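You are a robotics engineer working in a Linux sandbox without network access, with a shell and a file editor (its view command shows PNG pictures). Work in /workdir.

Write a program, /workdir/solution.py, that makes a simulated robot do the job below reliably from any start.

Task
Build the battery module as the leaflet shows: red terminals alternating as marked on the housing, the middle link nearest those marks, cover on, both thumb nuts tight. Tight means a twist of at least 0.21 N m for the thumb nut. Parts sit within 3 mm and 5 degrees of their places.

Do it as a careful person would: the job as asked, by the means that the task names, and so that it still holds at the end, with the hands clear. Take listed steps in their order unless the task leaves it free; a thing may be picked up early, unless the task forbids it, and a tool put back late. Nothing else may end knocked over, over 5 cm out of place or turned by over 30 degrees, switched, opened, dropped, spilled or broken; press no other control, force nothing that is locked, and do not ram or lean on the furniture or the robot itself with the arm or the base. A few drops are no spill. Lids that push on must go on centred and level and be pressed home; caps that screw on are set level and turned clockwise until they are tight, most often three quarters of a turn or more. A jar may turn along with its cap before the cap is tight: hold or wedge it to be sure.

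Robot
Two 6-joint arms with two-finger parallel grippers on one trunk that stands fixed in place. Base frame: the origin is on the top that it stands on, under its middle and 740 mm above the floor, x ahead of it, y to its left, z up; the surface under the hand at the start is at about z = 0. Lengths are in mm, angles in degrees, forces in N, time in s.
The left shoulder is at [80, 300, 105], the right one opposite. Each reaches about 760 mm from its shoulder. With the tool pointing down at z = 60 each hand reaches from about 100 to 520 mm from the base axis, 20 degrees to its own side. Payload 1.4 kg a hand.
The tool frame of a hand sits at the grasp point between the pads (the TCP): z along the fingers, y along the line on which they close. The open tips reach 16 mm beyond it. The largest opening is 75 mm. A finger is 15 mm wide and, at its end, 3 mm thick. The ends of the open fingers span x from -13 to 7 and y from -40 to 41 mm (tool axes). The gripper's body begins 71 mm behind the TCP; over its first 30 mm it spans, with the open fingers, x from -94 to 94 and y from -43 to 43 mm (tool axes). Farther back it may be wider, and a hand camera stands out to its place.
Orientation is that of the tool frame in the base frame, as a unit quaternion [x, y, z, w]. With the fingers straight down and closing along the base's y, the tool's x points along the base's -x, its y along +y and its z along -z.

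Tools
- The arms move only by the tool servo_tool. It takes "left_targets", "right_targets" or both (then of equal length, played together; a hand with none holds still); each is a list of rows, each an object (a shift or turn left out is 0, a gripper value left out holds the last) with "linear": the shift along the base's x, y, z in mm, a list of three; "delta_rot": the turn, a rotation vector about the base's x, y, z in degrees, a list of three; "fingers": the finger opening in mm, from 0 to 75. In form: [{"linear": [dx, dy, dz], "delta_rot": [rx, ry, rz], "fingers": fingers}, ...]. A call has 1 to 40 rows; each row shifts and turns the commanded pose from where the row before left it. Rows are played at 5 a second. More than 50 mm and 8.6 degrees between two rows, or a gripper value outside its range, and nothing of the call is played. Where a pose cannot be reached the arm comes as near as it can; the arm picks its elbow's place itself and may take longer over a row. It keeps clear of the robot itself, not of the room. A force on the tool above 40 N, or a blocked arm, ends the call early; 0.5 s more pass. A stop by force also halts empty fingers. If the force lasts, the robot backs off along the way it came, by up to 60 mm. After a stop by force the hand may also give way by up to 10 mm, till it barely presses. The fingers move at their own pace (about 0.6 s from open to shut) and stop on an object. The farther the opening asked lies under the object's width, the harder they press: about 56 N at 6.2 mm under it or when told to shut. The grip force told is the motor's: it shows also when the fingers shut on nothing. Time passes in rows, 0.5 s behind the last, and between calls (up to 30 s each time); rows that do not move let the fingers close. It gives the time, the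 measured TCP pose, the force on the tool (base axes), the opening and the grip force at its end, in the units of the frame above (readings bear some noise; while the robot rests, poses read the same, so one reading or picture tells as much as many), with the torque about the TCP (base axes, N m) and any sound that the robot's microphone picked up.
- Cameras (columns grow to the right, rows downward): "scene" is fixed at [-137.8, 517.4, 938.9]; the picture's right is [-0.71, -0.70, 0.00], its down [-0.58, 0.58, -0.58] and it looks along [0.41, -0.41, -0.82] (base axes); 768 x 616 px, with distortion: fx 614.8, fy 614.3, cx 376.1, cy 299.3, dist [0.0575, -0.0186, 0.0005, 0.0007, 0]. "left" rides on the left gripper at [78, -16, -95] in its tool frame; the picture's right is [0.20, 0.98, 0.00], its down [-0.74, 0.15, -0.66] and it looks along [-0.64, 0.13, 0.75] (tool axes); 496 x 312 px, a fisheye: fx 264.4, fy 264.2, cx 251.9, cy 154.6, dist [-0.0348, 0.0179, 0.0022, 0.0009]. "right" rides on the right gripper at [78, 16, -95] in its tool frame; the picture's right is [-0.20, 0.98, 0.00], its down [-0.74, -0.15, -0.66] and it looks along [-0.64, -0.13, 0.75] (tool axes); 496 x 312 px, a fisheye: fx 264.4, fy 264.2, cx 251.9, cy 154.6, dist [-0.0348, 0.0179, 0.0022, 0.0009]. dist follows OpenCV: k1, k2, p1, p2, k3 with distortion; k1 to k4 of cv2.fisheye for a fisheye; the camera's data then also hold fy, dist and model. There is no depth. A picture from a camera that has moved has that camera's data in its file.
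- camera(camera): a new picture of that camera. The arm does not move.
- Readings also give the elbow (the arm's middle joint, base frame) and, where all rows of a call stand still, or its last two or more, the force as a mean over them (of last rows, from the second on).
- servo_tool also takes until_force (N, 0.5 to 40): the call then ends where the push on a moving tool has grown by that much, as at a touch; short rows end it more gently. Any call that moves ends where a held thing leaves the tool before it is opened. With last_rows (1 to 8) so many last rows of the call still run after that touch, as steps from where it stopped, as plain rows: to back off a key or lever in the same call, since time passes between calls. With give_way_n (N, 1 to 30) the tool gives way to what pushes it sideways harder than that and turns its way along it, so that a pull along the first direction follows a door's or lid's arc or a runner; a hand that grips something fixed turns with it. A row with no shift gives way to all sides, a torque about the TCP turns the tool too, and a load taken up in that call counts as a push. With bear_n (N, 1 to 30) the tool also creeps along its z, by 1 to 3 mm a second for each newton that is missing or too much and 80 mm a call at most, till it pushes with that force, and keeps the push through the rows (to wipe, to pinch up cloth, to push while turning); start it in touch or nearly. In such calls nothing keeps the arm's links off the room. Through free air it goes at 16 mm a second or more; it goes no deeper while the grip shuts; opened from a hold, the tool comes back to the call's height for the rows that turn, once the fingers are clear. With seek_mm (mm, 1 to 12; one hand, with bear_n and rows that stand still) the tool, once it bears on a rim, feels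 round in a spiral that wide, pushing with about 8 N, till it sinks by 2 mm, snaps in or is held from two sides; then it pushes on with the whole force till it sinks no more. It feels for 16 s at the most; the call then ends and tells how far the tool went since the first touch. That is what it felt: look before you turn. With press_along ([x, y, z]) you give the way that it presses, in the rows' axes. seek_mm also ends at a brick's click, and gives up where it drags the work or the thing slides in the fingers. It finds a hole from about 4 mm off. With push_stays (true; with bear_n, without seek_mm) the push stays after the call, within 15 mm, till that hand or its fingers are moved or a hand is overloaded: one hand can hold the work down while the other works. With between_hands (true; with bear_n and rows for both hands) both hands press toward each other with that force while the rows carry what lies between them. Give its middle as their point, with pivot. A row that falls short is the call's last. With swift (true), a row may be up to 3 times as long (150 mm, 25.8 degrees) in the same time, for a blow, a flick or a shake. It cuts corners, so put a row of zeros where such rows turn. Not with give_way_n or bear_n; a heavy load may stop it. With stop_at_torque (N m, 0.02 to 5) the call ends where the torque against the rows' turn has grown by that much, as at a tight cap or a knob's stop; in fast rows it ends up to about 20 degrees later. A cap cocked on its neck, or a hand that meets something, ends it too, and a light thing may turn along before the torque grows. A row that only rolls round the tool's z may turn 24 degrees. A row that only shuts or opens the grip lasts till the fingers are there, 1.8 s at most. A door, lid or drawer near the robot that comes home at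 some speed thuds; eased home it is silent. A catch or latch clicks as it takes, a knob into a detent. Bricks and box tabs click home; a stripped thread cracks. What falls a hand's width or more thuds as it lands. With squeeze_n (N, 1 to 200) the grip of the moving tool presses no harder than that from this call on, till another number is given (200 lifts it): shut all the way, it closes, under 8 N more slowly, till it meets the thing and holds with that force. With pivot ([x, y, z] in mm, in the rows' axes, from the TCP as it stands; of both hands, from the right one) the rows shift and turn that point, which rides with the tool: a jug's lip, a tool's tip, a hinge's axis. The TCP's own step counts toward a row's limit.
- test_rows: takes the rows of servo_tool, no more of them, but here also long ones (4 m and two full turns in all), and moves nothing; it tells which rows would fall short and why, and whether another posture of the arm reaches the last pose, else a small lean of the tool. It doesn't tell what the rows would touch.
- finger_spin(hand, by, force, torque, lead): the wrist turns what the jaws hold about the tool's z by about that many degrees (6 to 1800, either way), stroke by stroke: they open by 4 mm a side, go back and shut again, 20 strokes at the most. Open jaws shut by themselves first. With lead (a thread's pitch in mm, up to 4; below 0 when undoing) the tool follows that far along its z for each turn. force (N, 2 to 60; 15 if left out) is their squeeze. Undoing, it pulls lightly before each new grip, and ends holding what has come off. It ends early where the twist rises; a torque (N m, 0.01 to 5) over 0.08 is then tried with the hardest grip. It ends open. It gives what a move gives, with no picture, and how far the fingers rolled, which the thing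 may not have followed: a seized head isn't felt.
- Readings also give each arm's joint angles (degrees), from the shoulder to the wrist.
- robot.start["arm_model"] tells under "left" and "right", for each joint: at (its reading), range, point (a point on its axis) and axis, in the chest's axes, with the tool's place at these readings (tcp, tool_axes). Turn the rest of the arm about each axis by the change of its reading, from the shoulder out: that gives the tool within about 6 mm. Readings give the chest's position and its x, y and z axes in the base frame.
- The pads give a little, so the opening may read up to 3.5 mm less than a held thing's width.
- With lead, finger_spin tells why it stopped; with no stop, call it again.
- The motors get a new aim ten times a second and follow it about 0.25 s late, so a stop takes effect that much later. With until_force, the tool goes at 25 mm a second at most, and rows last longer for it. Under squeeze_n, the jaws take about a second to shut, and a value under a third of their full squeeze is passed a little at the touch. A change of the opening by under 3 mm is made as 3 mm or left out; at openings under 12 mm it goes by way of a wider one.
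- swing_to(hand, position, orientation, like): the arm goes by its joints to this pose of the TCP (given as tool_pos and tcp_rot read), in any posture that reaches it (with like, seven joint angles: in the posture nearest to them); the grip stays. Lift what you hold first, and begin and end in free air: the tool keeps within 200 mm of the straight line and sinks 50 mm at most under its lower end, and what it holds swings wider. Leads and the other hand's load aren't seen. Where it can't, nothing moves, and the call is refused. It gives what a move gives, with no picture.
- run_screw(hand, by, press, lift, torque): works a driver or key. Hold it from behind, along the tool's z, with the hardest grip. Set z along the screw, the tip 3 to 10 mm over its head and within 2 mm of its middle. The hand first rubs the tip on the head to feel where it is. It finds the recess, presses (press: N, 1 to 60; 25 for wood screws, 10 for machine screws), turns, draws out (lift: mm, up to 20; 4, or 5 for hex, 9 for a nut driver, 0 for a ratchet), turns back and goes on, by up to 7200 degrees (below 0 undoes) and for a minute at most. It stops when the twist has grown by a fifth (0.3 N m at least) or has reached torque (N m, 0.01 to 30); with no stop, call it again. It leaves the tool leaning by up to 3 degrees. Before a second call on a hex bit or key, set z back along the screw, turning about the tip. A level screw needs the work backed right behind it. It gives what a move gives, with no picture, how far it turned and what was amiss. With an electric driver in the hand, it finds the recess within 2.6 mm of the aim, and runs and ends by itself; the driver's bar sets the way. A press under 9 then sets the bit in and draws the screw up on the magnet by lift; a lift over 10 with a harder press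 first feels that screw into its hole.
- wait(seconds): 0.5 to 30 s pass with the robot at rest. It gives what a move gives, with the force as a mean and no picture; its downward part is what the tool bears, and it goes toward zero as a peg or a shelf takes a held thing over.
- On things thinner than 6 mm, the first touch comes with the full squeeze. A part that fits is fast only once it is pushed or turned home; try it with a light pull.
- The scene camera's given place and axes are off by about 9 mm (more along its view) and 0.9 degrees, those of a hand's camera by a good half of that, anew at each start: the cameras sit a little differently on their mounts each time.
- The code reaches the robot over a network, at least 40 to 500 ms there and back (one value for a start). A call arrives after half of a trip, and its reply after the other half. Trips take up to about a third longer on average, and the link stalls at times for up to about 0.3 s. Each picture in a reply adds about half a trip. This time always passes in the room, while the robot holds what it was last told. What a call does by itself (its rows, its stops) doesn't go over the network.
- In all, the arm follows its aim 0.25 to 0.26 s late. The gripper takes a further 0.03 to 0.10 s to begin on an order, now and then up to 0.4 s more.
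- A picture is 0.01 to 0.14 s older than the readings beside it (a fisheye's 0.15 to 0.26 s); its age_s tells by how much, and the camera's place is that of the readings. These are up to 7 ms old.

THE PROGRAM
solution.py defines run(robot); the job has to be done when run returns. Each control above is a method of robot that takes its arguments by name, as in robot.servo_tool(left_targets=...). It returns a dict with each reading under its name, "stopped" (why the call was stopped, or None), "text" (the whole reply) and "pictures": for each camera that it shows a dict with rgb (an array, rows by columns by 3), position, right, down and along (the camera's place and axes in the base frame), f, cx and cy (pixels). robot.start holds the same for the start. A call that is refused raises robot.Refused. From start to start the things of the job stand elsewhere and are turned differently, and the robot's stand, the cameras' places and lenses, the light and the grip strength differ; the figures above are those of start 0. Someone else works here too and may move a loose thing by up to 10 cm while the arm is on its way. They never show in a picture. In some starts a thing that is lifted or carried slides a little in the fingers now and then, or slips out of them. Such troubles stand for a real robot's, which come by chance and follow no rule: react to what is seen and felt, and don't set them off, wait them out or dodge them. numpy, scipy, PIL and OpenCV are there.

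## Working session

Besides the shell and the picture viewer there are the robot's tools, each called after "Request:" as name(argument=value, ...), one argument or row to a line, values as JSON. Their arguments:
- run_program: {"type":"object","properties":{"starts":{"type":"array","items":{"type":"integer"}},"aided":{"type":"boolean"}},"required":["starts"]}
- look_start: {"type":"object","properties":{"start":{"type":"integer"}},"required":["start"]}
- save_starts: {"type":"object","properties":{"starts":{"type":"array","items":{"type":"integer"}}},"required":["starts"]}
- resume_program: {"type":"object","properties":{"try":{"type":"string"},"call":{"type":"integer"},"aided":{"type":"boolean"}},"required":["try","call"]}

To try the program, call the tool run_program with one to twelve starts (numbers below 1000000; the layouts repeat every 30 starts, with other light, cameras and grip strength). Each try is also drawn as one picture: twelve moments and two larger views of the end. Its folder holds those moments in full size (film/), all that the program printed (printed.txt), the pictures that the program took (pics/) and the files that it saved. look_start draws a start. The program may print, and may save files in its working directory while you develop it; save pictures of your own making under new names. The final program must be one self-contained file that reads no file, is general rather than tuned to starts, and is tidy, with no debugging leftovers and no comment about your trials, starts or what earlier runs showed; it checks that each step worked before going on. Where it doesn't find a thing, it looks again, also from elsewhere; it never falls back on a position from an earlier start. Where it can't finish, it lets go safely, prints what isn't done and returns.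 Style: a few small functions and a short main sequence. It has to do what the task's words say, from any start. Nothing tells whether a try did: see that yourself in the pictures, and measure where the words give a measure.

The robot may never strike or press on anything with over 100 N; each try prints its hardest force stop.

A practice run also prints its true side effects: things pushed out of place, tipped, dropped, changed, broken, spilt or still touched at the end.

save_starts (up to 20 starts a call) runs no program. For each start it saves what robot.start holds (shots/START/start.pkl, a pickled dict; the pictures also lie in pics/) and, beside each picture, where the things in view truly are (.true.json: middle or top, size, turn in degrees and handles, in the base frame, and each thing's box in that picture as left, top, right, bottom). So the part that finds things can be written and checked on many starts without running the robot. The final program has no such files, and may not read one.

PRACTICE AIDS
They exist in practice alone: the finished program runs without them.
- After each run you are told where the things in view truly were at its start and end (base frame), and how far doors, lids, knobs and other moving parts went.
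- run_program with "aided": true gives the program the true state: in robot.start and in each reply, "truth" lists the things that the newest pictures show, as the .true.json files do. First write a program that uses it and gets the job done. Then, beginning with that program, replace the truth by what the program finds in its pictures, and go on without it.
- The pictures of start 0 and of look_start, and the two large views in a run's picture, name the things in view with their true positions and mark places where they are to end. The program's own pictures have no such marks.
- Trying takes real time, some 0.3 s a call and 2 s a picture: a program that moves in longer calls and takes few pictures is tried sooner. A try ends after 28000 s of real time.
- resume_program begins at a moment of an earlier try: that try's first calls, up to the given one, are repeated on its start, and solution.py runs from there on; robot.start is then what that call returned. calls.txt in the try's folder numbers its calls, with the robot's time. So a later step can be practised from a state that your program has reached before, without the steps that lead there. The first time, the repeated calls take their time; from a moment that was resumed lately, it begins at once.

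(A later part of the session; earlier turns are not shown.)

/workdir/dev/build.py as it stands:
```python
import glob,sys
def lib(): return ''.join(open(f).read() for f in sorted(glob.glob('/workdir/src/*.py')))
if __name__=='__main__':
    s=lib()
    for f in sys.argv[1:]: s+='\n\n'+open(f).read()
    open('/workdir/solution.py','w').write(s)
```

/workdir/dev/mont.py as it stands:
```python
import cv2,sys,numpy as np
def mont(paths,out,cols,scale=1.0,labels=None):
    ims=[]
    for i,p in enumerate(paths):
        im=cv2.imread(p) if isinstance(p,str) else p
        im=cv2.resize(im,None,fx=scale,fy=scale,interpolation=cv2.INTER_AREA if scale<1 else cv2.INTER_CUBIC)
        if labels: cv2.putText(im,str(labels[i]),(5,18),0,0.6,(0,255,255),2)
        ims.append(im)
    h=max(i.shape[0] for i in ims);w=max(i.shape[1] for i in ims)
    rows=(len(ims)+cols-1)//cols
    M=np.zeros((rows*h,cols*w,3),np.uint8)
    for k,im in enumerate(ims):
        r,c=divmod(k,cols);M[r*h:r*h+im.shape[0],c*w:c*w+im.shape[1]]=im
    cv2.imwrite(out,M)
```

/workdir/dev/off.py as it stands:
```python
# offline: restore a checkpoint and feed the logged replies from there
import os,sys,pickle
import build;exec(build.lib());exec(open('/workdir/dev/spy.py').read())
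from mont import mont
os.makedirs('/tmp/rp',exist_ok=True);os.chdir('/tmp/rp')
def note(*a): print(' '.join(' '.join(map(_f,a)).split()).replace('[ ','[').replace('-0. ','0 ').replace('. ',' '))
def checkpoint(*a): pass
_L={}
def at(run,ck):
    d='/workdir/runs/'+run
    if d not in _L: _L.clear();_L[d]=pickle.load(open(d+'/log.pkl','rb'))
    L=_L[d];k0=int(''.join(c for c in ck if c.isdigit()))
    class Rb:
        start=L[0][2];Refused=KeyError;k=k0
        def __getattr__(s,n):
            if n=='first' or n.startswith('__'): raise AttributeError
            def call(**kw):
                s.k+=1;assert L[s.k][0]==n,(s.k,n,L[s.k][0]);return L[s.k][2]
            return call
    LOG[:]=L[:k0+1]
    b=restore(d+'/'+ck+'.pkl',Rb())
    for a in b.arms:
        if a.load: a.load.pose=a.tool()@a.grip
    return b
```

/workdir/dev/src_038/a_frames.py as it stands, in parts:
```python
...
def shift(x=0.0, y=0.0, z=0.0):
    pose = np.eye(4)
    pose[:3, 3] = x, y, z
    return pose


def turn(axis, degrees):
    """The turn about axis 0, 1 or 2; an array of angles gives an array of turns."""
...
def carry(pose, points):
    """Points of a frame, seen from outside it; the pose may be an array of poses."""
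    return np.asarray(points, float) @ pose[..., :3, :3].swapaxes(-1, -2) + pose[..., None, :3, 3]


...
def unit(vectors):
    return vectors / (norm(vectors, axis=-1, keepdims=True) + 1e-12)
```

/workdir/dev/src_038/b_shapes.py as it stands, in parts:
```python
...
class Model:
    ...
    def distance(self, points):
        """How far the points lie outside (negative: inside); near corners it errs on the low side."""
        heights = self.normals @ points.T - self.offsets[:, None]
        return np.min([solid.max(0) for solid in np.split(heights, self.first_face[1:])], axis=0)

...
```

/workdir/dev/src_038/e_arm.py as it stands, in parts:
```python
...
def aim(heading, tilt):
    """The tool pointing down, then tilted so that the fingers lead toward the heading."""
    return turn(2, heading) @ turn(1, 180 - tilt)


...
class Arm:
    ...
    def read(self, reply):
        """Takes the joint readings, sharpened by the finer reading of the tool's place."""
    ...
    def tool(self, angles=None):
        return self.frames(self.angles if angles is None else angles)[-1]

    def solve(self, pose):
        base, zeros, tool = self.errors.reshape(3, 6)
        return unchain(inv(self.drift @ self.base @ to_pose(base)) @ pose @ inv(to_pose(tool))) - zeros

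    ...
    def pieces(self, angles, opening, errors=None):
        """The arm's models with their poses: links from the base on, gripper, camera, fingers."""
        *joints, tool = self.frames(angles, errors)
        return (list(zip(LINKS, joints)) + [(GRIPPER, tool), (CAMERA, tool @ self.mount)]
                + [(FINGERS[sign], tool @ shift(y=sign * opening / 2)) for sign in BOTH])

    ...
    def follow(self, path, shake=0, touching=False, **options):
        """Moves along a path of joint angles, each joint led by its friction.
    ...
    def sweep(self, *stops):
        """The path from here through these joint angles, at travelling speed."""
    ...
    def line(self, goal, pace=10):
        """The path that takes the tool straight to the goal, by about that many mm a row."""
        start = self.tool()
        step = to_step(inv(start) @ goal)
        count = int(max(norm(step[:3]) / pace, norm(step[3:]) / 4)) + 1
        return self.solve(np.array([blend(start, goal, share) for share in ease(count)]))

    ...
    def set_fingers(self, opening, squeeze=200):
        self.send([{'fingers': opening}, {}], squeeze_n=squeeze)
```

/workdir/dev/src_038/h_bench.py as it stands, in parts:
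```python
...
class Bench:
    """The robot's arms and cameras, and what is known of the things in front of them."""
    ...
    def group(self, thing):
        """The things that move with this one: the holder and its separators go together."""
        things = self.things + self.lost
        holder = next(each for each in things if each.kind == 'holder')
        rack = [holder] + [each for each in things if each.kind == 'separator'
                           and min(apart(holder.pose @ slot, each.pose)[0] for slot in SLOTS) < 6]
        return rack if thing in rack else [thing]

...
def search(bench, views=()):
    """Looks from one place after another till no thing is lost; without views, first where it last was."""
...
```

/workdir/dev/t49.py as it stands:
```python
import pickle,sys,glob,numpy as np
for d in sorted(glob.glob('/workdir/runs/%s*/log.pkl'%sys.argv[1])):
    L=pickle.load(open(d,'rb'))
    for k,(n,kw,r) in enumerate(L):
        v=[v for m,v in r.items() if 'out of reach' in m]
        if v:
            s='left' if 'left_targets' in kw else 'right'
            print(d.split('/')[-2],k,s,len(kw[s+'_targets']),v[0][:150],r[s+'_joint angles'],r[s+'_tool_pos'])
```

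```bash
cd /workdir/dev; export OMP_NUM_THREADS=1 OPENBLAS_NUM_THREADS=1; timeout 500 python3 t49.py 038 2>&1 | cut -c1-400
```

```text
038_start111 215 left 2 row 1 (row 1: the arm can't take that pose from this posture; short by 0.0 mm and 3.0 degrees) [17.4, -0.5, 0.0, 105.5, 53.2, 95.9, 15.2] [366.7, 209.6, 124.3]
038_start111 283 right 16 row 3 (row 3: the arm would meet the robot's body; short by 3.0 mm and 0.0 degrees) [85.2, -27.2, 0.0, 144.9, 54.9, 94.6, 53.9] [50.4, -149.1, 35.1]
038_start114 591 right 15 row 2 (row 2: the arm would meet the robot's body; short by 8.0 mm and 1.0 degrees) [14.5, -17.6, 0.0, 138.3, 74.2, 84.6, 27.3] [130.8, -244.8, 63.4]
038_start114 601 right 15 row 13 (row 13: the arm would meet the robot's body; short by 14.0 mm and 4.0 degrees) [28.1, -35.2, 0.0, 134.6, 77.6, 93.2, 29.3] [136.9, -245.2, 96.9]
038_start54 569 right 15 row 4 (row 4: the arm would meet the robot's body; short by 3.0 mm and 1.0 degrees) [14.8, -15.6, 0.0, 143.1, 67.6, 84.5, 28.1] [128.2, -244.1, 38.6]
038_start54 598 left 15 row 2 (row 2: the arm would meet the robot's body; short by 9.0 mm and 0.0 degrees) [75.3, 43.3, 0.0, 70.5, 39.4, 62.2, -40.6] [143.1, -221.2, 29.2]
038_start54 603 left 5 row 1 (row 1: the arm would meet the robot's body; short by 8.0 mm and 1.0 degrees) [75.1, 43.2, 0.0, 69.8, 38.8, 63.1, -40.6] [148.3, -226.2, 33.7]
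038_start54 604 left 5 row 1 (row 1: the arm would meet the robot's body; short by 14.0 mm and 1.0 degrees) [75.2, 43.2, 0.0, 69.8, 38.8, 63.1, -40.6] [148.2, -226.3, 33.9]
038_start54 605 left 5 row 1 (row 1: the arm would meet the robot's body; short by 27.0 mm and 3.0 degrees) [75.2, 43.2, 0.0, 69.8, 38.8, 63.2, -40.6] [148.2, -226.4, 34.0]
038_start54 606 left 5 row 1 (row 1: the arm would meet the robot's body; short by 15.0 mm and 1.0 degrees) [75.2, 43.2, 0.0, 69.8, 38.8, 63.2, -40.6] [148.2, -226.4, 34.1]
038_start54 607 left 5 row 1 (row 1: the arm would meet the robot's body; short by 26.0 mm and 3.0 degrees) [75.2, 43.2, 0.0, 69.8, 38.8, 63.2, -40.6] [148.2, -226.5, 34.2]
038_start54 608 left 5 row 1 (row 1: the arm would meet the robot's body; short by 14.0 mm and 1.0 degrees) [75.2, 43.1, 0.0, 69.8, 38.8, 63.2, -40.6] [148.1, -226.8, 34.4]
038_start54 609 left 5 row 1 (row 1: the arm would meet the robot's body; short by 25.0 mm and 3.0 degrees) [75.2, 43.1, 0.0, 69.8, 38.8, 63.2, -40.6] [148.1, -226.8, 34.5]
038_start54 610 left 5 row 1 (row 1: the arm would meet the robot's body; short by 15.0 mm and 1.0 degrees) [75.2, 43.1, 0.0, 69.8, 38.8, 63.3, -40.6] [148.1, -226.8, 34.6]
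038_start54 611 left 5 row 1 (row 1: the arm would meet the robot's body; short by 25.0 mm and 3.0 degrees) [75.2, 43.1, 0.0, 69.8, 38.8, 63.3, -40.6] [148.1, -226.9, 34.7]
038_start54 612 left 5 row 1 (row 1: the arm would meet the robot's body; short by 15.0 mm and 1.0 degrees) [75.2, 43.1, 0.0, 69.8, 38.8, 63.3, -40.6] [148.1, -226.9, 34.8]
038_start54 613 left 5 row 1 (row 1: the arm would meet the robot's body; short by 27.0 mm and 3.0 degrees) [75.2, 43.1, 0.0, 69.8, 38.8, 63.3, -40.6] [148.1, -227.0, 34.9]
038_start54 618 left 11 row 1 (row 1: the arm would meet the robot's body; short by 10.0 mm and 1.0 degrees) [75.2, 43.1, 0.0, 69.7, 38.8, 63.3, -40.6] [148.1, -227.0, 34.8]
038_start54 619 left 21 row 1 (row 1: the arm would meet the robot's body; short by 13.0 mm and 1.0 degrees) [75.4, 42.9, 0.0, 69.5, 38.8, 63.6, -40.6] [147.9, -227.7, 37.4]
038_start54 620 left 37 row 1 (row 1: the arm would meet the robot's body; short by 23.0 mm and 2.0 degrees) [75.4, 42.9, 0.0, 69.5, 38.8, 63.6, -40.6] [147.9, -227.7, 37.5]
038_start54 621 left 19 row 1 (row 1: the arm would meet the robot's body; short by 20.0 mm and 2.0 degrees) [75.4, 42.9, 0.0, 69.5, 38.8, 63.6, -40.6] [147.9, -227.7, 37.6]
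038_start54 622 left 18 row 1 (row 1: the arm would meet the robot's body; short by 10.0 mm and 1.0 degrees) [75.4, 42.9, 0.0, 69.5, 38.8, 63.6, -40.6] [147.9, -227.7, 37.7]
038_start54 623 left 40 row 1 (row 1: the arm would meet the robot's body; short by 7.0 mm and 1.0 degrees) [75.4, 42.9, 0.0, 69.5, 38.8, 63.6, -40.6] [147.8, -227.7, 37.8]
038_start54 627 left 11 row 1 (row 1: the arm would meet the robot's body; short by 13.0 mm and 1.0 degrees) [75.4, 42.7, 0.0, 69.4, 38.9, 63.7, -40.6] [147.9, -228.4, 39.5]
038_start54 628 left 13 row 1 (row 1: the arm would meet the robot's body; short by 11.0 mm and 1.0 degrees) [75.4, 42.7, 0.0, 69.4, 38.9, 63.7, -40.6] [147.9, -228.4, 39.5]
038_start54 629 left 12 row 1 (row 1: the arm would meet the robot's body; short by 12.0 mm and 1.0 degrees) [75.4, 42.7, 0.0, 69.4, 38.9, 63.7, -40.6] [147.9, -228.4, 39.5]
038_start54 630 left 18 row 1 (row 1: the arm would meet the robot's body; short by 14.0 mm and 1.0 degrees) [75.4, 42.7, 0.0, 69.4, 38.9, 63.7, -40.6] [147.9, -228.4, 39.6]
038_start54 631 left 40 row 1 (row 1: the arm would meet the robot's body; short by 16.0 mm and 2.0 degrees) [75.4, 42.7, 0.0, 69.4, 38.9, 63.7, -40.6] [147.9, -228.4, 39.7]
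038_start54 636 left 12 row 1 (row 1: the arm would meet the robot's body; short by 17.0 mm and 1.0 degrees) [75.5, 42.6, 0.0, 69.3, 39.0, 63.8, -40.6] [147.4, -228.8, 41.5]
038_start71 308 right 18 row 4 (row 4: the arm would meet the robot's body; short by 14.0 mm and 0.0 degrees) [47.1, -32.7, 0.0, 142.0, 78.1, 112.6, 101.7] [149.6, -238.9, 59.7]
038_start81 348 left 15 row 3 (row 3: the arm would meet the robot's body; short by 5.0 mm and 1.0 degrees) [80.5, 34.9, 0.0, 82.2, 51.4, 55.8, -65.7] [73.9, -149.3, 30.4]
038_start81 372 left 15 row 2 (row 2: the arm would meet the robot's body; short by 3.0 mm and 0.0 degrees) [85.0, 31.5, 0.0, 85.9, 42.4, 84.6, 24.1] [65.9, -149.0, 33.7]
038_start84 544 right 16 row 3 (row 3: the arm would meet the robot's body; short by 7.0 mm and 0.0 degrees) [15.2, -15.5, 0.0, 141.5, 69.9, 84.7, 27.7] [127.8, -244.7, 46.1]
038_start84 550 right 5 row 1 (row 1: the arm would meet the robot's body; short by 4.0 mm and 0.0 degrees) [13.5, -17.1, 0.0, 137.0, 75.3, 85.2, 28.1] [134.6, -246.4, 68.0]
038_start84 552 right 5 row 1 (row 1: the arm would meet the robot's body; short by 6.0 mm and 1.0 degrees) [13.0, -18.3, 0.0, 134.2, 79.2, 85.5, 28.2] [134.5, -248.1, 82.7]
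038_start84 553 right 5 row 2 (row 2: the arm would meet the robot's body; short by 4.0 mm and 0.0 degrees) [12.7, -18.9, 0.0, 134.0, 79.3, 85.4, 28.2] [135.4, -248.2, 84.4]
038_start92 296 left 15 row 6 (row 6: the arm would meet the other arm; short by 3.0 mm and 0.0 degrees) [76.1, 55.5, 0.0, 52.6, 37.1, 78.0, -2.0] [169.0, -278.8, 15.4]
038_start92 297 right 32 row 5 (row 5: the arm would meet the other arm; short by 9.0 mm and 5.0 degrees) [21.2, -38.9, 0.0, 82.7, 80.9, 84.2, -88.9] [238.3, -259.8, 388.9]
038_start92 324 left 17 row 10 (row 10: the arm would meet the other arm; short by 11.0 mm and 1.0 degrees) [76.1, 54.2, 0.0, 54.6, 36.4, 78.8, -1.3] [169.7, -275.1, 17.5]
038_start92 325 right 32 row 1 (row 1: the arm would meet the other arm; short by 4.0 mm and 1.0 degrees) [20.7, -38.7, 0.0, 83.3, 80.6, 84.2, -88.7] [240.7, -260.6, 386.3]
038_start92 329 left 5 row 1 (row 1: the arm would meet the other arm; short by 4.0 mm and 0.0 degrees) [76.0, 48.4, 0.0, 58.7, 36.7, 78.8, -1.3] [168.9, -264.5, 48.7]
038_start92 330 left 5 row 1 (row 1: the arm would meet the other arm; short by 8.0 mm and 1.0 degrees) [76.0, 48.3, 0.0, 58.7, 36.7, 78.7, -1.4] [168.9, -264.4, 48.8]
038_start92 331 left 5 row 1 (row 1: the arm would meet the other arm; short by 14.0 mm and 2.0 degrees) [76.0, 48.3, 0.0, 58.7, 36.7, 78.7, -1.4] [168.9, -264.4, 48.9]
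038_start92 332 left 5 row 1 (row 1: the arm would meet the other arm; short by 21.0 mm and 2.0 degrees) [76.0, 48.3, 0.0, 58.7, 36.7, 78.7, -1.4] [168.9, -264.4, 49.0]
038_start92 333 left 5 row 1 (row 1: the arm would meet the other arm; short by 15.0 mm and 2.0 degrees) [76.0, 48.3, 0.0, 58.7, 36.7, 78.7, -1.4] [168.9, -264.4, 49.1]
038_start92 334 left 5 row 1 (row 1: the arm would meet the other arm; short by 19.0 mm and 2.0 degrees) [76.0, 48.3, 0.0, 58.7, 36.7, 78.7, -1.5] [168.9, -264.4, 49.2]
038_start92 335 left 5 row 1 (row 1: the arm would meet the other arm; short by 15.0 mm and 2.0 degrees) [76.0, 48.3, 0.0, 58.7, 36.7, 78.7, -1.5] [168.8, -264.5, 49.2]
038_start92 336 left 5 row 1 (row 1: the arm would meet the other arm; short by 21.0 mm and 2.0 degrees) [76.0, 48.3, 0.0, 58.7, 36.7, 78.7, -1.5] [168.8, -264.5, 49.3]
038_start92 337 left 5 row 1 (row 1: the arm would meet the other arm; short by 14.0 mm and 2.0 degrees) [76.0, 48.2, 0.0, 58.7, 36.7, 78.7, -1.5] [168.8, -264.5, 49.4]
038_start92 338 left 5 row 1 (row 1: the arm would meet the other arm; short by 19.0 mm and 2.0 degrees) [76.0, 48.2, 0.0, 58.7, 36.7, 78.7, -1.5] [168.8, -264.5, 49.5]
038_start92 343 left 11 row 1 (row 1: the arm would meet the other arm; short by 10.0 mm and 1.0 degrees) [76.0, 48.2, 0.0, 58.8, 36.7, 78.7, -1.5] [168.8, -264.4, 49.6]
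038_start92 344 left 18 row 1 (row 1: the arm would meet the other arm; short by 8.0 mm and 1.0 degrees) [76.0, 48.0, 0.0, 58.8, 36.8, 78.7, -1.5] [168.8, -263.9, 50.6]
038_start92 345 left 24 row 1 (row 1: the arm would meet the other arm; short by 9.0 mm and 1.0 degrees) [76.0, 48.0, 0.0, 58.8, 36.8, 78.7, -1.5] [168.8, -263.9, 50.8]
038_start92 346 left 28 row 1 (row 1: the arm would meet the other arm; short by 11.0 mm and 2.0 degrees) [76.0, 48.0, 0.0, 58.8, 36.8, 78.7, -1.5] [168.8, -263.8, 50.9]
038_start92 347 left 27 row 1 (row 1: the arm would meet the other arm; short by 10.0 mm and 1.0 degrees) [76.0, 48.0, 0.0, 58.9, 36.8, 78.7, -1.5] [168.8, -263.8, 51.0]
038_start92 348 left 40 row 1 (row 1: the arm would meet the other arm; short by 10.0 mm and 2.0 degrees) [76.0, 47.9, 0.0, 58.9, 36.8, 78.8, -1.5] [168.7, -263.8, 51.3]
038_start92 355 left 33 row 1 (row 1: the arm would meet the other arm; short by 14.0 mm and 2.0 degrees) [76.0, 47.5, 0.0, 59.0, 37.3, 78.7, -1.6] [168.3, -262.1, 53.7]
038_start92 356 left 30 row 1 (row 1: the arm would meet the other arm; short by 16.0 mm and 2.0 degrees) [76.0, 47.5, 0.0, 59.0, 37.3, 78.7, -1.6] [168.3, -262.1, 53.8]
038_start92 357 left 12 row 1 (row 1: the arm would meet the other arm; short by 12.0 mm and 2.0 degrees) [76.0, 47.5, 0.0, 59.0, 37.3, 78.7, -1.6] [168.3, -262.1, 53.9]
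038_start92 358 left 14 row 1 (row 1: the arm would meet the other arm; short by 9.0 mm and 1.0 degrees) [76.0, 47.5, 0.0, 59.0, 37.3, 78.7, -1.6] [168.3, -262.1, 54.0]
038_start92 359 left 39 row 1 (row 1: the arm would meet the other arm; short by 9.0 mm and 2.0 degrees) [76.0, 47.5, 0.0, 59.0, 37.3, 78.7, -1.6] [168.3, -262.1, 54.1]
038_start92 364 left 25 row 1 (row 1: the arm would meet the other arm; short by 11.0 mm and 2.0 degrees) [76.0, 47.2, 0.0, 59.1, 37.3, 78.6, -1.6] [167.9, -261.6, 56.0]
038_start92 365 left 22 row 1 (row 1: the arm would meet the other arm; short by 12.0 mm and 2.0 degrees) [76.0, 47.2, 0.0, 59.1, 37.3, 78.6, -1.6] [167.9, -261.6, 56.1]
038_start92 366 left 22 row 1 (row 1: the arm would meet the other arm; short by 21.0 mm and 2.0 degrees) [76.0, 47.2, 0.0, 59.1, 37.3, 78.6, -1.6] [167.9, -261.6, 56.2]
038_start92 367 left 31 row 1 (row 1: the arm would meet the other arm; short by 9.0 mm and 1.0 degrees) [76.0, 47.2, 0.0, 59.1, 37.3, 78.6, -1.6] [167.9, -261.6, 56.3]
038_start92 368 left 39 row 1 (row 1: the arm would meet the other arm; short by 9.0 mm and 2.0 degrees) [76.0, 47.2, 0.0, 59.1, 37.3, 78.6, -1.6] [167.9, -261.6, 56.5]
038_start92 373 left 21 row 1 (row 1: the arm would meet the other arm; short by 9.0 mm and 1.0 degrees) [76.0, 46.9, 0.0, 59.1, 37.5, 78.6, -1.6] [167.3, -261.5, 58.5]
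038_start92 374 left 26 row 1 (row 1: the arm would meet the other arm; short by 9.0 mm and 1.0 degrees) [76.0, 46.9, 0.0, 59.1, 37.5, 78.6, -1.6] [167.3, -261.5, 58.6]
038_start92 375 left 23 row 1 (row 1: the arm would meet the other arm; short by 8.0 mm and 1.0 degrees) [76.0, 46.9, 0.0, 59.1, 37.5, 78.6, -1.6] [167.3, -261.5, 58.6]
038_start92 376 left 19 row 1 (row 1: the arm would meet the other arm; short by 12.0 mm and 2.0 degrees) [76.0, 46.9, 0.0, 59.1, 37.5, 78.6, -1.6] [167.3, -261.5, 58.7]
038_start92 377 left 40 row 1 (row 1: the arm would meet the other arm; short by 10.0 mm and 2.0 degrees) [76.0, 46.9, 0.0, 59.1, 37.5, 78.6, -1.6] [167.3, -261.5, 58.8]
038_start92 382 left 28 row 1 (row 1: the arm would meet the other arm; short by 12.0 mm and 1.0 degrees) [76.0, 46.7, 0.0, 59.1, 37.6, 78.5, -1.6] [166.9, -261.1, 60.2]
038_start92 383 left 30 row 1 (row 1: the arm would meet the other arm; short by 15.0 mm and 2.0 degrees) [76.0, 46.7, 0.0, 59.1, 37.6, 78.5, -1.6] [166.8, -261.1, 60.3]
038_start92 384 left 13 row 1 (row 1: the arm would meet the other arm; short by 13.0 mm and 2.0 degrees) [76.0, 46.7, 0.0, 59.1, 37.6, 78.5, -1.6] [166.8, -261.1, 60.4]
038_start92 385 left 16 row 1 (row 1: the arm would meet the other arm; short by 11.0 mm and 2.0 degrees) [76.0, 46.7, 0.0, 59.1, 37.6, 78.5, -1.6] [166.8, -261.1, 60.4]
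038_start92 386 left 40 row 1 (row 1: the arm would meet the other arm; short by 9.0 mm and 2.0 degrees) [76.0, 46.7, 0.0, 59.1, 37.6, 78.5, -1.6] [166.8, -261.1, 60.5]
038_start92 391 left 20 row 1 (row 1: the arm would meet the other arm; short by 11.0 mm and 2.0 degrees) [76.1, 46.5, 0.0, 59.1, 37.7, 78.5, -1.6] [166.4, -261.0, 62.1]
038_start92 392 left 22 row 1 (row 1: the arm would meet the other arm; short by 11.0 mm and 2.0 degrees) [76.1, 46.5, 0.0, 59.1, 37.7, 78.5, -1.6] [166.4, -261.0, 62.1]
038_start92 393 left 20 row 1 (row 1: the arm would meet the other arm; short by 8.0 mm and 1.0 degrees) [76.1, 46.5, 0.0, 59.1, 37.7, 78.5, -1.6] [166.4, -261.0, 62.2]
038_start92 394 left 25 row 1 (row 1: the arm would meet the other arm; short by 11.0 mm and 2.0 degrees) [76.1, 46.5, 0.0, 59.1, 37.7, 78.5, -1.6] [166.4, -261.0, 62.3]
038_start92 395 left 40 row 1 (row 1: the arm would meet the other arm; short by 9.0 mm and 2.0 degrees) [76.1, 46.5, 0.0, 59.1, 37.7, 78.5, -1.6] [166.4, -261.0, 62.3]
038_start92 400 left 27 row 1 (row 1: the arm would meet the other arm; short by 11.0 mm and 2.0 degrees) [76.1, 46.3, 0.0, 59.1, 37.6, 78.5, -1.6] [166.1, -261.2, 63.8]
038_start92 401 left 25 row 1 (row 1: the arm would meet the other arm; short by 13.0 mm and 2.0 degrees) [76.1, 46.3, 0.0, 59.1, 37.6, 78.5, -1.6] [166.1, -261.2, 63.9]
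038_start92 402 left 23 row 1 (row 1: the arm would meet the other arm; short by 11.0 mm and 2.0 degrees) [76.1, 46.3, 0.0, 59.1, 37.6, 78.5, -1.6] [166.1, -261.2, 63.9]
038_start92 403 left 22 row 1 (row 1: the arm would meet the other arm; short by 12.0 mm and 2.0 degrees) [76.1, 46.3, 0.0, 59.1, 37.6, 78.5, -1.6] [166.1, -261.2, 63.9]
038_start92 404 left 40 row 1 (row 1: the arm would meet the other arm; short by 9.0 mm and 2.0 degrees) [76.1, 46.3, 0.0, 59.2, 37.6, 78.5, -1.6] [166.1, -261.2, 64.0]
038_start92 409 left 22 row 1 (row 1: the arm would meet the other arm; short by 11.0 mm and 2.0 degrees) [76.1, 46.3, 0.0, 59.0, 37.7, 78.5, -1.6] [166.1, -261.4, 65.2]
038_start92 410 left 22 row 1 (row 1: the arm would meet the other arm; short by 11.0 mm and 2.0 degrees) [76.1, 46.3, 0.0, 59.0, 37.7, 78.5, -1.6] [166.1, -261.4, 65.2]
038_start92 411 left 20 row 1 (row 1: the arm would meet the other arm; short by 8.0 mm and 1.0 degrees) [76.1, 46.3, 0.0, 59.0, 37.7, 78.5, -1.6] [166.1, -261.4, 65.2]
038_start92 412 left 24 row 1 (row 1: the arm would meet the other arm; short by 13.0 mm and 2.0 degrees) [76.1, 46.2, 0.0, 59.0, 37.7, 78.5, -1.6] [166.1, -261.4, 65.3]
038_start92 413 left 39 row 1 (row 1: the arm would meet the other arm; short by 9.0 mm and 2.0 degrees) [76.1, 46.2, 0.0, 59.0, 37.7, 78.5, -1.6] [166.1, -261.4, 65.3]
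038_start92 418 left 24 row 1 (row 1: the arm would meet the other arm; short by 8.0 mm and 1.0 degrees) [76.1, 46.2, 0.0, 59.0, 37.7, 78.5, -1.6] [166.1, -261.8, 66.0]
038_start92 419 left 20 row 1 (row 1: the arm would meet the other arm; short by 11.0 mm and 2.0 degrees) [76.1, 46.2, 0.0, 59.0, 37.7, 78.5, -1.6] [166.0, -261.8, 66.1]
038_start92 420 left 24 row 1 (row 1: the arm would meet the other arm; short by 9.0 mm and 1.0 degrees) [76.1, 46.2, 0.0, 59.0, 37.7, 78.5, -1.6] [166.0, -261.8, 66.1]
038_start92 421 left 25 row 1 (row 1: the arm would meet the other arm; short by 10.0 mm and 1.0 degrees) [76.1, 46.2, 0.0, 59.0, 37.7, 78.5, -1.6] [166.0, -261.8, 66.1]
038_start92 422 left 39 row 1 (row 1: the arm would meet the other arm; short by 10.0 mm and 2.0 degrees) [76.1, 46.2, 0.0, 59.0, 37.7, 78.5, -1.6] [166.0, -261.8, 66.2]
038_start92 427 left 20 row 1 (row 1: the arm would meet the other arm; short by 14.0 mm and 2.0 degrees) [76.1, 46.1, 0.0, 59.1, 37.9, 78.5, -1.5] [165.5, -260.6, 66.0]
038_start92 428 left 14 row 1 (row 1: the arm would meet the other arm; short by 12.0 mm and 2.0 degrees) [76.1, 46.1, 0.0, 59.1, 37.9, 78.5, -1.5] [165.4, -260.6, 66.0]
038_start92 429 left 25 row 1 (row 1: the arm would meet the other arm; short by 14.0 mm and 2.0 degrees) [76.1, 46.1, 0.0, 59.1, 37.9, 78.5, -1.5] [165.4, -260.5, 66.0]
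038_start92 430 left 40 row 1 (row 1: the arm would meet the other arm; short by 10.0 mm and 1.0 degrees) [76.1, 46.1, 0.0, 59.1, 37.9, 78.5, -1.5] [165.4, -260.5, 66.0]
038_start92 431 left 40 row 1 (row 1: the arm would meet the other arm; short by 9.0 mm and 2.0 degrees) [76.1, 46.1, 0.0, 59.1, 37.9, 78.5, -1.5] [165.4, -260.5, 66.0]
038_start92 436 left 14 row 1 (row 1: the arm would meet the other arm; short by 12.0 mm and 2.0 degrees) [76.1, 46.0, 0.0, 59.2, 37.9, 78.5, -1.5] [165.5, -260.3, 66.3]
038_start92 437 left 36 row 1 (row 1: the arm would meet the other arm; short by 11.0 mm and 2.0 degrees) [76.1, 46.0, 0.0, 59.2, 37.9, 78.5, -1.5] [165.5, -260.3, 66.3]
038_start92 438 left 13 row 1 (row 1: the arm would meet the other arm; short by 10.0 mm and 1.0 degrees) [76.1, 46.0, 0.0, 59.2, 37.9, 78.5, -1.5] [165.5, -260.3, 66.3]
038_start92 439 left 16 row 1 (row 1: the arm would meet the other arm; short by 13.0 mm and 2.0 degrees) [76.1, 46.0, 0.0, 59.2, 37.9, 78.5, -1.5] [165.5, -260.3, 66.3]
038_start92 440 left 39 row 1 (row 1: the arm would meet the other arm; short by 9.0 mm and 2.0 degrees) [76.1, 46.0, 0.0, 59.2, 37.9, 78.5, -1.5] [165.4, -260.3, 66.3]
038_start92 445 left 30 row 1 (row 1: the arm would meet the other arm; short by 15.0 mm and 2.0 degrees) [76.1, 45.9, 0.0, 59.2, 38.0, 78.5, -1.5] [165.4, -260.1, 66.6]
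038_start92 446 left 14 row 1 (row 1: the arm would meet the other arm; short by 12.0 mm and 2.0 degrees) [76.1, 45.9, 0.0, 59.2, 38.0, 78.5, -1.5] [165.4, -260.1, 66.6]
038_start92 447 left 37 row 1 (row 1: the arm would meet the other arm; short by 14.0 mm and 2.0 degrees) [76.1, 45.9, 0.0, 59.2, 38.0, 78.5, -1.5] [165.4, -260.1, 66.6]
038_start92 448 left 25 row 1 (row 1: the arm would meet the other arm; short by 14.0 mm and 2.0 degrees) [76.1, 45.9, 0.0, 59.2, 38.0, 78.5, -1.5] [165.3, -260.1, 66.6]
038_start92 449 left 38 row 1 (row 1: the arm would meet the other arm; short by 10.0 mm and 2.0 degrees) [76.1, 45.9, 0.0, 59.2, 38.0, 78.5, -1.5] [165.3, -260.1, 66.6]
038_start92 454 left 20 row 1 (row 1: the arm would meet the other arm; short by 12.0 mm and 2.0 degrees) [76.1, 45.9, 0.0, 59.2, 37.8, 78.5, -1.5] [165.3, -260.8, 67.6]
038_start92 455 left 21 row 1 (row 1: the arm would meet the other arm; short by 8.0 mm and 1.0 degrees) [76.1, 45.9, 0.0, 59.2, 37.8, 78.5, -1.5] [165.3, -260.8, 67.6]
038_start92 456 left 25 row 1 (row 1: the arm would meet the other arm; short by 11.0 mm and 2.0 degrees) [76.1, 45.9, 0.0, 59.2, 37.8, 78.5, -1.5] [165.3, -260.8, 67.6]
038_start92 457 left 24 row 1 (row 1: the arm would meet the other arm; short by 12.0 mm and 2.0 degrees) [76.1, 45.9, 0.0, 59.2, 37.8, 78.5, -1.5] [165.3, -260.8, 67.6]
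038_start92 458 left 39 row 1 (row 1: the arm would meet the other arm; short by 10.0 mm and 2.0 degrees) [76.1, 45.9, 0.0, 59.2, 37.8, 78.5, -1.5] [165.3, -260.8, 67.7]
038_start92 463 left 22 row 1 (row 1: the arm would meet the other arm; short by 14.0 mm and 2.0 degrees) [76.1, 45.8, 0.0, 59.2, 37.8, 78.5, -1.5] [165.3, -260.8, 67.5]
038_start92 464 left 14 row 1 (row 1: the arm would meet the other arm; short by 11.0 mm and 2.0 degrees) [76.1, 45.8, 0.0, 59.2, 37.8, 78.5, -1.5] [165.3, -260.8, 67.5]
038_start92 465 left 14 row 1 (row 1: the arm would meet the other arm; short by 9.0 mm and 1.0 degrees) [76.1, 45.8, 0.0, 59.2, 37.8, 78.5, -1.5] [165.3, -260.8, 67.5]
038_start92 466 left 40 row 1 (row 1: the arm would meet the other arm; short by 10.0 mm and 1.0 degrees) [76.1, 45.8, 0.0, 59.2, 37.8, 78.5, -1.5] [165.3, -260.8, 67.5]
038_start92 467 left 39 row 1 (row 1: the arm would meet the other arm; short by 9.0 mm and 2.0 degrees) [76.1, 45.8, 0.0, 59.2, 37.8, 78.5, -1.5] [165.3, -260.8, 67.5]
038_start92 472 left 21 row 1 (row 1: the arm would meet the other arm; short by 11.0 mm and 2.0 degrees) [76.1, 45.8, 0.0, 59.2, 37.8, 78.5, -1.5] [165.3, -261.1, 68.0]
038_start92 473 left 24 row 1 (row 1: the arm would meet the other arm; short by 9.0 mm and 1.0 degrees) [76.1, 45.8, 0.0, 59.2, 37.8, 78.5, -1.5] [165.3, -261.1, 68.0]
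038_start92 474 left 26 row 1 (row 1: the arm would meet the other arm; short by 10.0 mm and 1.0 degrees) [76.1, 45.8, 0.0, 59.2, 37.8, 78.5, -1.5] [165.3, -261.1, 68.0]
038_start92 475 left 20 row 1 (row 1: the arm would meet the other arm; short by 8.0 mm and 1.0 degrees) [76.1, 45.8, 0.0, 59.2, 37.8, 78.5, -1.5] [165.3, -261.1, 68.0]
038_start92 476 left 40 row 1 (row 1: the arm would meet the other arm; short by 7.0 mm and 1.0 degrees) [76.1, 45.8, 0.0, 59.2, 37.8, 78.5, -1.5] [165.3, -261.1, 68.0]
038_start92 481 left 15 row 1 (row 1: the arm would meet the other arm; short by 9.0 mm and 1.0 degrees) [76.1, 45.8, 0.0, 59.2, 37.7, 78.5, -1.5] [165.6, -261.4, 69.0]
038_start92 482 left 40 row 1 (row 1: the arm would meet the other arm; short by 12.0 mm and 2.0 degrees) [76.2, 45.8, 0.0, 59.2, 37.7, 78.5, -1.5] [165.5, -261.4, 69.1]
038_start92 483 left 40 row 1 (row 1: the arm would meet the other arm; short by 22.0 mm and 2.0 degrees) [76.2, 45.8, 0.0, 59.2, 37.7, 78.5, -1.5] [165.5, -261.4, 69.1]
038_start92 484 left 33 row 1 (row 1: the arm would meet the other arm; short by 13.0 mm and 2.0 degrees) [76.2, 45.8, 0.0, 59.2, 37.7, 78.5, -1.5] [165.5, -261.4, 69.1]
038_start92 485 left 37 row 1 (row 1: the arm would meet the other arm; short by 7.0 mm and 1.0 degrees) [76.2, 45.7, 0.0, 59.2, 37.7, 78.5, -1.5] [165.5, -261.4, 69.1]
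038_start92 490 left 20 row 1 (row 1: the arm would meet the other arm; short by 8.0 mm and 1.0 degrees) [76.2, 45.7, 0.0, 59.3, 37.8, 78.5, -1.5] [165.1, -260.8, 69.0]
038_start92 491 left 22 row 1 (row 1: the arm would meet the other arm; short by 9.0 mm and 1.0 degrees) [76.2, 45.7, 0.0, 59.3, 37.8, 78.5, -1.5] [165.1, -260.8, 69.0]
038_start92 492 left 20 row 1 (row 1: the arm would meet the other arm; short by 9.0 mm and 1.0 degrees) [76.2, 45.7, 0.0, 59.3, 37.8, 78.5, -1.5] [165.1, -260.8, 69.0]
038_start92 493 left 27 row 1 (row 1: the arm would meet the other arm; short by 10.0 mm and 2.0 degrees) [76.2, 45.7, 0.0, 59.3, 37.8, 78.5, -1.5] [164.9, -260.8, 69.0]
038_start92 494 left 37 row 1 (row 1: the arm would meet the other arm; short by 8.0 mm and 1.0 degrees) [76.2, 45.7, 0.0, 59.3, 37.8, 78.5, -1.5] [164.9, -260.8, 69.1]
038_start92 498 left 39 row 1 (row 1: the arm would meet the other arm; short by 7.0 mm and 1.0 degrees) [76.2, 45.7, 0.0, 59.3, 37.7, 78.5, -1.5] [165.0, -261.1, 69.3]
038_start92 499 right 35 row 3 (row 3: the arm would meet the other arm; short by 4.0 mm and 2.0 degrees) [21.7, -31.2, 0.0, 67.6, 86.4, 89.2, -84.6] [242.9, -271.7, 429.9]
```

```bash
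cd /workdir/dev; export OMP_NUM_THREADS=1 OPENBLAS_NUM_THREADS=1; cat > t76.py <<'E'
import off,numpy as np
from off import *
off.note=off.show=lambda *a:None
b=at('038_start92','mis296');L=off._L['/workdir/runs/038_start92']
names='base upper fore wrist hand gripper camera f- f+'.split()
for k in (295,296,297,305,323,324,325,328,329,338,498):
    for a in b.arms: a.load=None;a.drift=np.eye(4);a.read(L[k][2]) if 'left_tool_pos' in L[k][2] else None
    l,r=b.arms
    P=l.pieces(l.angles,l.opening,np.zeros(18));Q=r.pieces(r.angles,r.opening,np.zeros(18))
    res=[]
    for i,(m,p) in enumerate(P):
        for j,(m2,q) in enumerate(Q):
            pts=carry(inv(q)@p,m.skin);d=m2.distance(pts);res.append((d.min(),names[i],names[j],pts[d.argmin()]))
    res.sort(key=lambda x:x[0])
    print(k,L[k][0],np.round(l.angles),np.round(r.angles),round(l.opening),[(round(d),a,c,np.round(p).tolist()) for d,a,c,p in res[:4]])
E
python3 t76.py; cat x13.py | head -60; sed -n 318,348p ../runs/038_start92/calls.txt | cut -c1-120
```

```text
295 test_rows [-76.  56.  53.  37.  12.   2.] [ 23. -39.  81.  81.  -6. -95.] 40 [(21, 'f-', 'base', [75.0, -5.0, -25.0]), (26, 'gripper', 'base', [79.0, -9.0, -6.0]), (34, 'gripper', 'upper', [64.0, -39.0, -9.0]), (34, 'f-', 'upper', [55.0, -51.0, -9.0])]
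296 servo_tool [-76.  56.  53.  37.  12.   2.] [ 23. -39.  81.  81.  -6. -95.] 40 [(21, 'f-', 'base', [75.0, -5.0, -25.0]), (26, 'gripper', 'base', [79.0, -9.0, -6.0]), (34, 'gripper', 'upper', [64.0, -39.0, -9.0]), (34, 'f-', 'upper', [55.0, -51.0, -9.0])]
297 servo_tool [-76.  56.  53.  37.  12.   2.] [ 21. -39.  83.  81.  -6. -89.] 40 [(21, 'f-', 'base', [75.0, -3.0, -26.0]), (26, 'gripper', 'base', [79.0, -7.0, -6.0]), (35, 'gripper', 'upper', [65.0, -37.0, -10.0]), (35, 'f-', 'upper', [57.0, -49.0, -10.0])]
305 test_rows [-76.  56.  53.  37.  12.   2.] [ 21. -39.  83.  81.  -6. -89.] 40 [(21, 'f-', 'base', [75.0, -3.0, -26.0]), (26, 'gripper', 'base', [79.0, -7.0, -6.0]), (35, 'gripper', 'upper', [65.0, -37.0, -10.0]), (35, 'f-', 'upper', [57.0, -49.0, -10.0])]
323 test_rows [-76.  56.  53.  37.  12.   2.] [ 21. -39.  83.  81.  -6. -89.] 40 [(21, 'f-', 'base', [75.0, -3.0, -26.0]), (26, 'gripper', 'base', [79.0, -7.0, -6.0]), (35, 'gripper', 'upper', [65.0, -37.0, -10.0]), (35, 'f-', 'upper', [57.0, -49.0, -10.0])]
324 servo_tool [-76.  54.  55.  36.  11.   1.] [ 21. -39.  83.  81.  -6. -89.] 40 [(22, 'f-', 'base', [77.0, 0.0, -24.0]), (26, 'gripper', 'base', [80.0, -3.0, -4.0]), (35, 'f-', 'upper', [60.0, -46.0, -10.0]), (36, 'gripper', 'upper', [68.0, -34.0, -9.0])]
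325 servo_tool [-76.  54.  55.  36.  11.   1.] [ 21. -39.  83.  81.  -6. -89.] 39 [(22, 'f-', 'base', [77.0, 1.0, -23.0]), (26, 'gripper', 'base', [80.0, -3.0, -3.0]), (35, 'f-', 'upper', [60.0, -46.0, -10.0]), (36, 'gripper', 'upper', [68.0, -34.0, -9.0])]
328 servo_tool [-76.  49.  58.  37.  11.   1.] [ 21. -39.  83.  81.  -6. -89.] 51 [(18, 'f-', 'base', [72.0, -1.0, 18.0]), (28, 'gripper', 'base', [82.0, -5.0, 36.0]), (30, 'f-', 'upper', [62.0, -28.0, -0.0]), (39, 'gripper', 'upper', [71.0, -5.0, -11.0])]
329 servo_tool [-76.  48.  59.  37.  11.   1.] [ 21. -39.  83.  81.  -6. -89.] 51 [(17, 'f-', 'base', [72.0, 0.0, 18.0]), (28, 'gripper', 'base', [82.0, -3.0, 37.0]), (29, 'f-', 'upper', [59.0, -20.0, -4.0]), (39, 'gripper', 'upper', [71.0, -3.0, -10.0])]
338 servo_tool [-76.  48.  59.  37.  11.   2.] [ 21. -39.  83.  81.  -6. -89.] 51 [(18, 'f-', 'base', [72.0, 1.0, 19.0]), (27, 'gripper', 'base', [82.0, -3.0, 37.0]), (29, 'f-', 'upper', [60.0, -20.0, -4.0]), (40, 'gripper', 'upper', [72.0, -3.0, -9.0])]
498 servo_tool [-76.  46.  59.  38.  11.   2.] [ 22. -30.  67.  87.  -2. -86.] 51 [(15, 'f-', 'base', [69.0, -1.0, 44.0]), (25, 'gripper', 'base', [80.0, 2.0, 57.0]), (28, 'f-', 'upper', [60.0, 19.0, -2.0]), (39, 'gripper', 'upper', [71.0, 39.0, -9.0])]
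import re
def rows_for(arm,path):
    rows=[];cmd=arm.command
    for goal in arm.base@chain(np.array(path))[-1]:
        step=np.r_[goal[:3,3]-cmd[:3,3],to_step(goal@inv(cmd))[3:]]
        rows.append({'linear':list(step[:3]),'delta_rot':list(step[3:])});cmd=goal
    return rows
def pose_of(p): return shift(*p[:3])@aim(p[3],p[4])
def near(a,q,obst):
    pts=np.vstack([carry(p,m.skin[::3]) for m,p in a.pieces(q,a.opening)[4:]])
    return gap(pts,obst,120).min()
def walk(a,centre,obst,lo,hi):
    R=RANDOM
    for _ in range(5000):
        an=R.uniform(-100,100);r=R.uniform(60,190)
        p=np.array([centre[0]+r*np.cos(np.radians(an)),centre[1]+r*np.sin(np.radians(an)),R.uniform(0,120),R.uniform(-180,180),R.uniform(-38,60)])
        q=a.solve(pose_of(p))
        if slack(q)>2 and hi-10<near(a,q,obst)<hi+10: break
    else: return None
    out=unit(np.r_[p[:2]-centre,0])
    v=a.solve(shift(*(out*60+(0,0,60)))@pose_of(p))
    if slack(v)<1: return None
    path=list(np.linspace(a.angles,v,6)[1:])+[q]
    for _ in range(2000):
        t=p+R.normal(size=5)*(7,7,10,7,4);q=a.solve(pose_of(t))
        if slack(q)>2 and -5<t[2]<150 and abs(q-path[-1]).max()<15 and lo<near(a,q,obst)<hi:
            p=t;path.append(q)
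            if len(path)==40: break
    return path
def run(robot):
    b=Bench(robot);a,o=b.arms;D=[];t0=time.time()
    def go(arm,pose):
        arm.follow(arm.sweep(arm.solve(pose) if pose.ndim==2 else pose),shake=8);arm.bias[:]=0
    def home(arm,bear): return shift(*arm.base[:2,3])@turn(2,bear*arm.sign)@shift(195,0,220)@aim(0,15)
    go(a,home(a,0));go(o,home(o,0))
    mast=Thing('mast',shift())
    def batch(tag,n,centre,obst):
        for k in range(n):
            path=walk(a,np.array(centre,float),obst,0,42)
            if path is None: continue
            try: r=robot.test_rows(left_targets=rows_for(a,path))
            except robot.Refused as e: continue
            D.append(dict(tag=tag,path=np.array(path),w=a.opening,qo=o.angles,wo=o.opening,text=r['text'],cmd=a.command,reading=a.reading))
        pickle.dump(D,open('probe.pkl','wb'))
    for w in 75,40:
        a.set_fingers(w);batch('own',130,(60,300),[Thing('x',p,m) for m,p in a.pieces(a.angles,w)[:1]])
    go(a,shift(200,60,200)@aim(-55,30))
    for w in 75,40:
        a.set_fingers(w);batch('mast',80,(0,0),[mast])
    go(o,home(o,60));go(a,shift(190,-80,170)@aim(-70,35))
    for qo in (-60,-20,100,80,0,0),(-20,-15,95,80,0,0),(-100,10,80,70,0,0),(-60,-50,120,80,0,0):
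        go(o,np.array(qo,float))
        for w in 75,40:
            a.set_fingers(w);batch('other',60,(60,-300),[Thing('x',p,m) for m,p in o.pieces(o.angles,w)[:2]])
    print(len(D),time.time()-t0)
318 936.0 s servo_tool
319 936.4 s test_rows
320 940.5 s servo_tool
321 940.8 s test_rows
322 945.0 s servo_tool
323 945.3 s test_rows
324 948.0 s servo_tool
325 949.7 s servo_tool
326 950.7 s servo_tool
327 952.1 s servo_tool
328 953.9 s servo_tool
329 954.9 s servo_tool
330 955.8 s servo_tool
331 956.9 s servo_tool
332 957.9 s servo_tool
333 959.0 s servo_tool
334 959.9 s servo_tool
335 961.0 s servo_tool
336 961.9 s servo_tool
337 962.9 s servo_tool
338 963.9 s servo_tool
339 964.1 s test_rows
340 964.5 s test_rows
341 964.8 s test_rows
342 965.0 s test_rows
343 966.0 s servo_tool
344 980.9 s servo_tool
345 982.5 s servo_tool
346 984.4 s servo_tool
347 986.1 s servo_tool
348 988.2 s servo_tool
```

View /workdir/runs/038_start92/film.png

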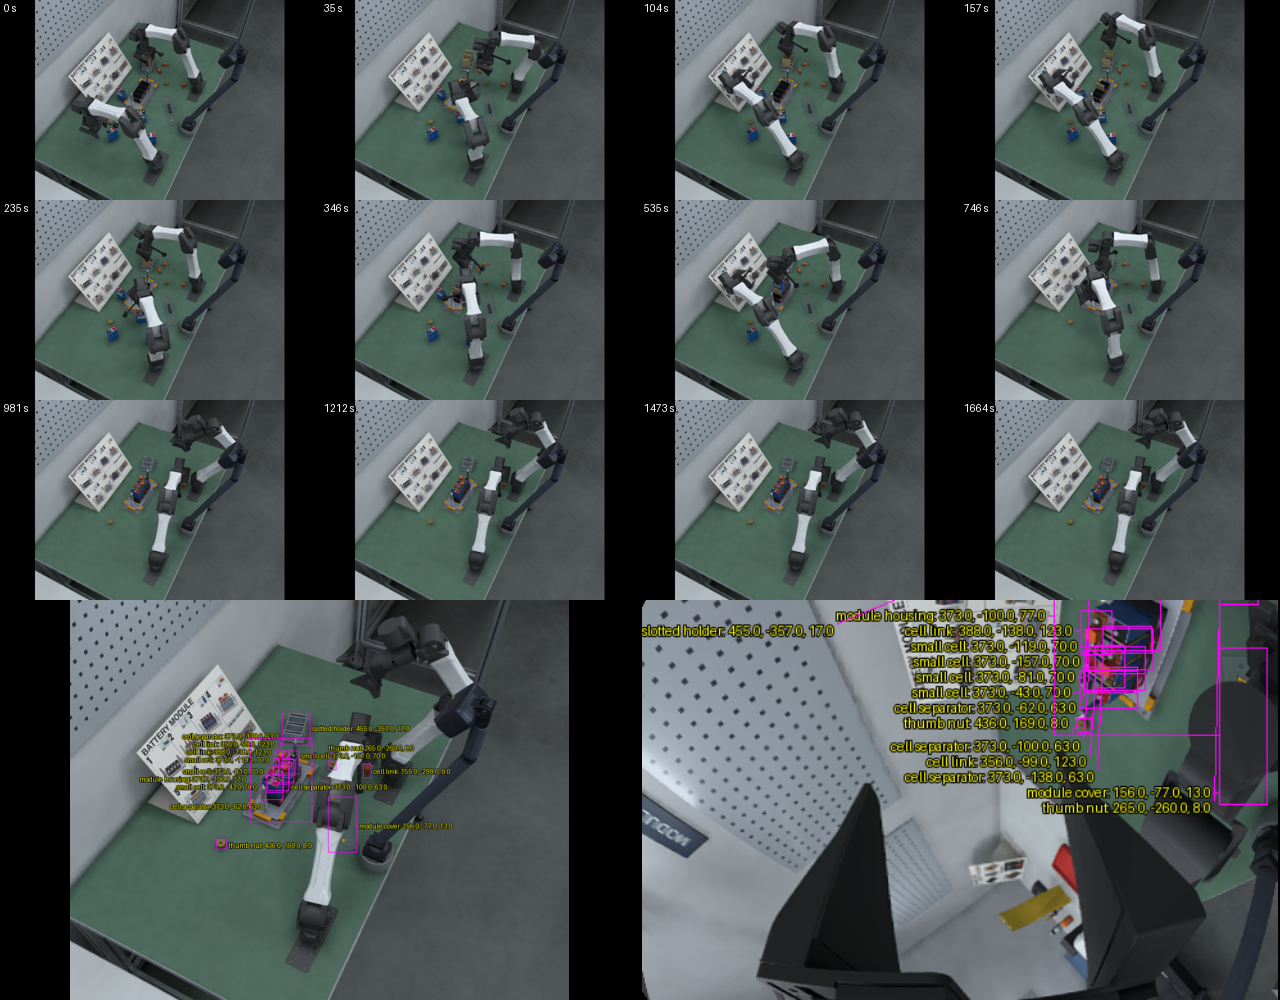

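```bash
cd /workdir/dev; cat > x14.py <<'E'
def run(robot):
    b=Bench(robot);a,o=b.arms;t0=time.time()
    def go(arm,q):
        try: arm.follow(arm.sweep(q),shake=0)
        except Trouble as e: print('trouble',e)
    def home(arm,bear): return arm.solve(shift(*arm.base[:2,3])@turn(2,bear*arm.sign)@shift(195,0,240)@aim(0,15))
    go(a,a.angles-(0,15,0,0,0,0));go(o,o.angles-(0,15,0,0,0,0))
    go(o,np.array([21,-39,83,81,-6,-89.]));a.set_fingers(10)
    q=np.array([-76,48,59,37,11,1.]);T=a.tool(q)
    go(a,a.solve(shift(60,60,170)@T));a.follow(a.line(shift(25,0,0)@T),shake=8)
    print(a.angles,a.reply['left_tool_pos'])
    try: a.follow(a.line(T),shake=0)
    except Trouble as e: print('trouble',e)
    def tr(rows):
        r=robot.test_rows(left_targets=rows);v=[v for k,v in r.items() if 'fall short' in k]
        return v[0] if v else None
    import re
    for w in 10,51,75:
        a.set_fingers(w);print('opening',a.opening,a.angles,a.reply['left_tool_pos'], 'still',tr([{}]))
        for d in [(1,0,0),(-1,0,0),(0,1,0),(0,-1,0),(0,0,1),(0,0,-1),(1,0,1),(1,1,1)]:
            out=[]
            for n in 2,6,15,30,48:
                v=tr([{'linear':list(unit(np.array(d,float))*n)}]);out.append('ok' if v is None else re.search(r'short by ([\d.]+)',str(v)).group(1))
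            print(d,out)
    print(tr([{'linear':[0,0,10],'fingers':10},{'linear':[0,0,10]}]))
    print(tr([{'linear':[-30,0,0]},{'linear':[30,0,0]},{'linear':[30,0,0]}]))
    for n in 3,3,6,20:
        r=robot.servo_tool(left_targets=[{'linear':[n,0,0]}]);print(n,r['left_tool_pos'],[v for k,v in r.items() if 'out of reach' in k])
    print(time.time()-t0)
E
python3 build.py spy.py x14.py
```

```text
(no output)
```

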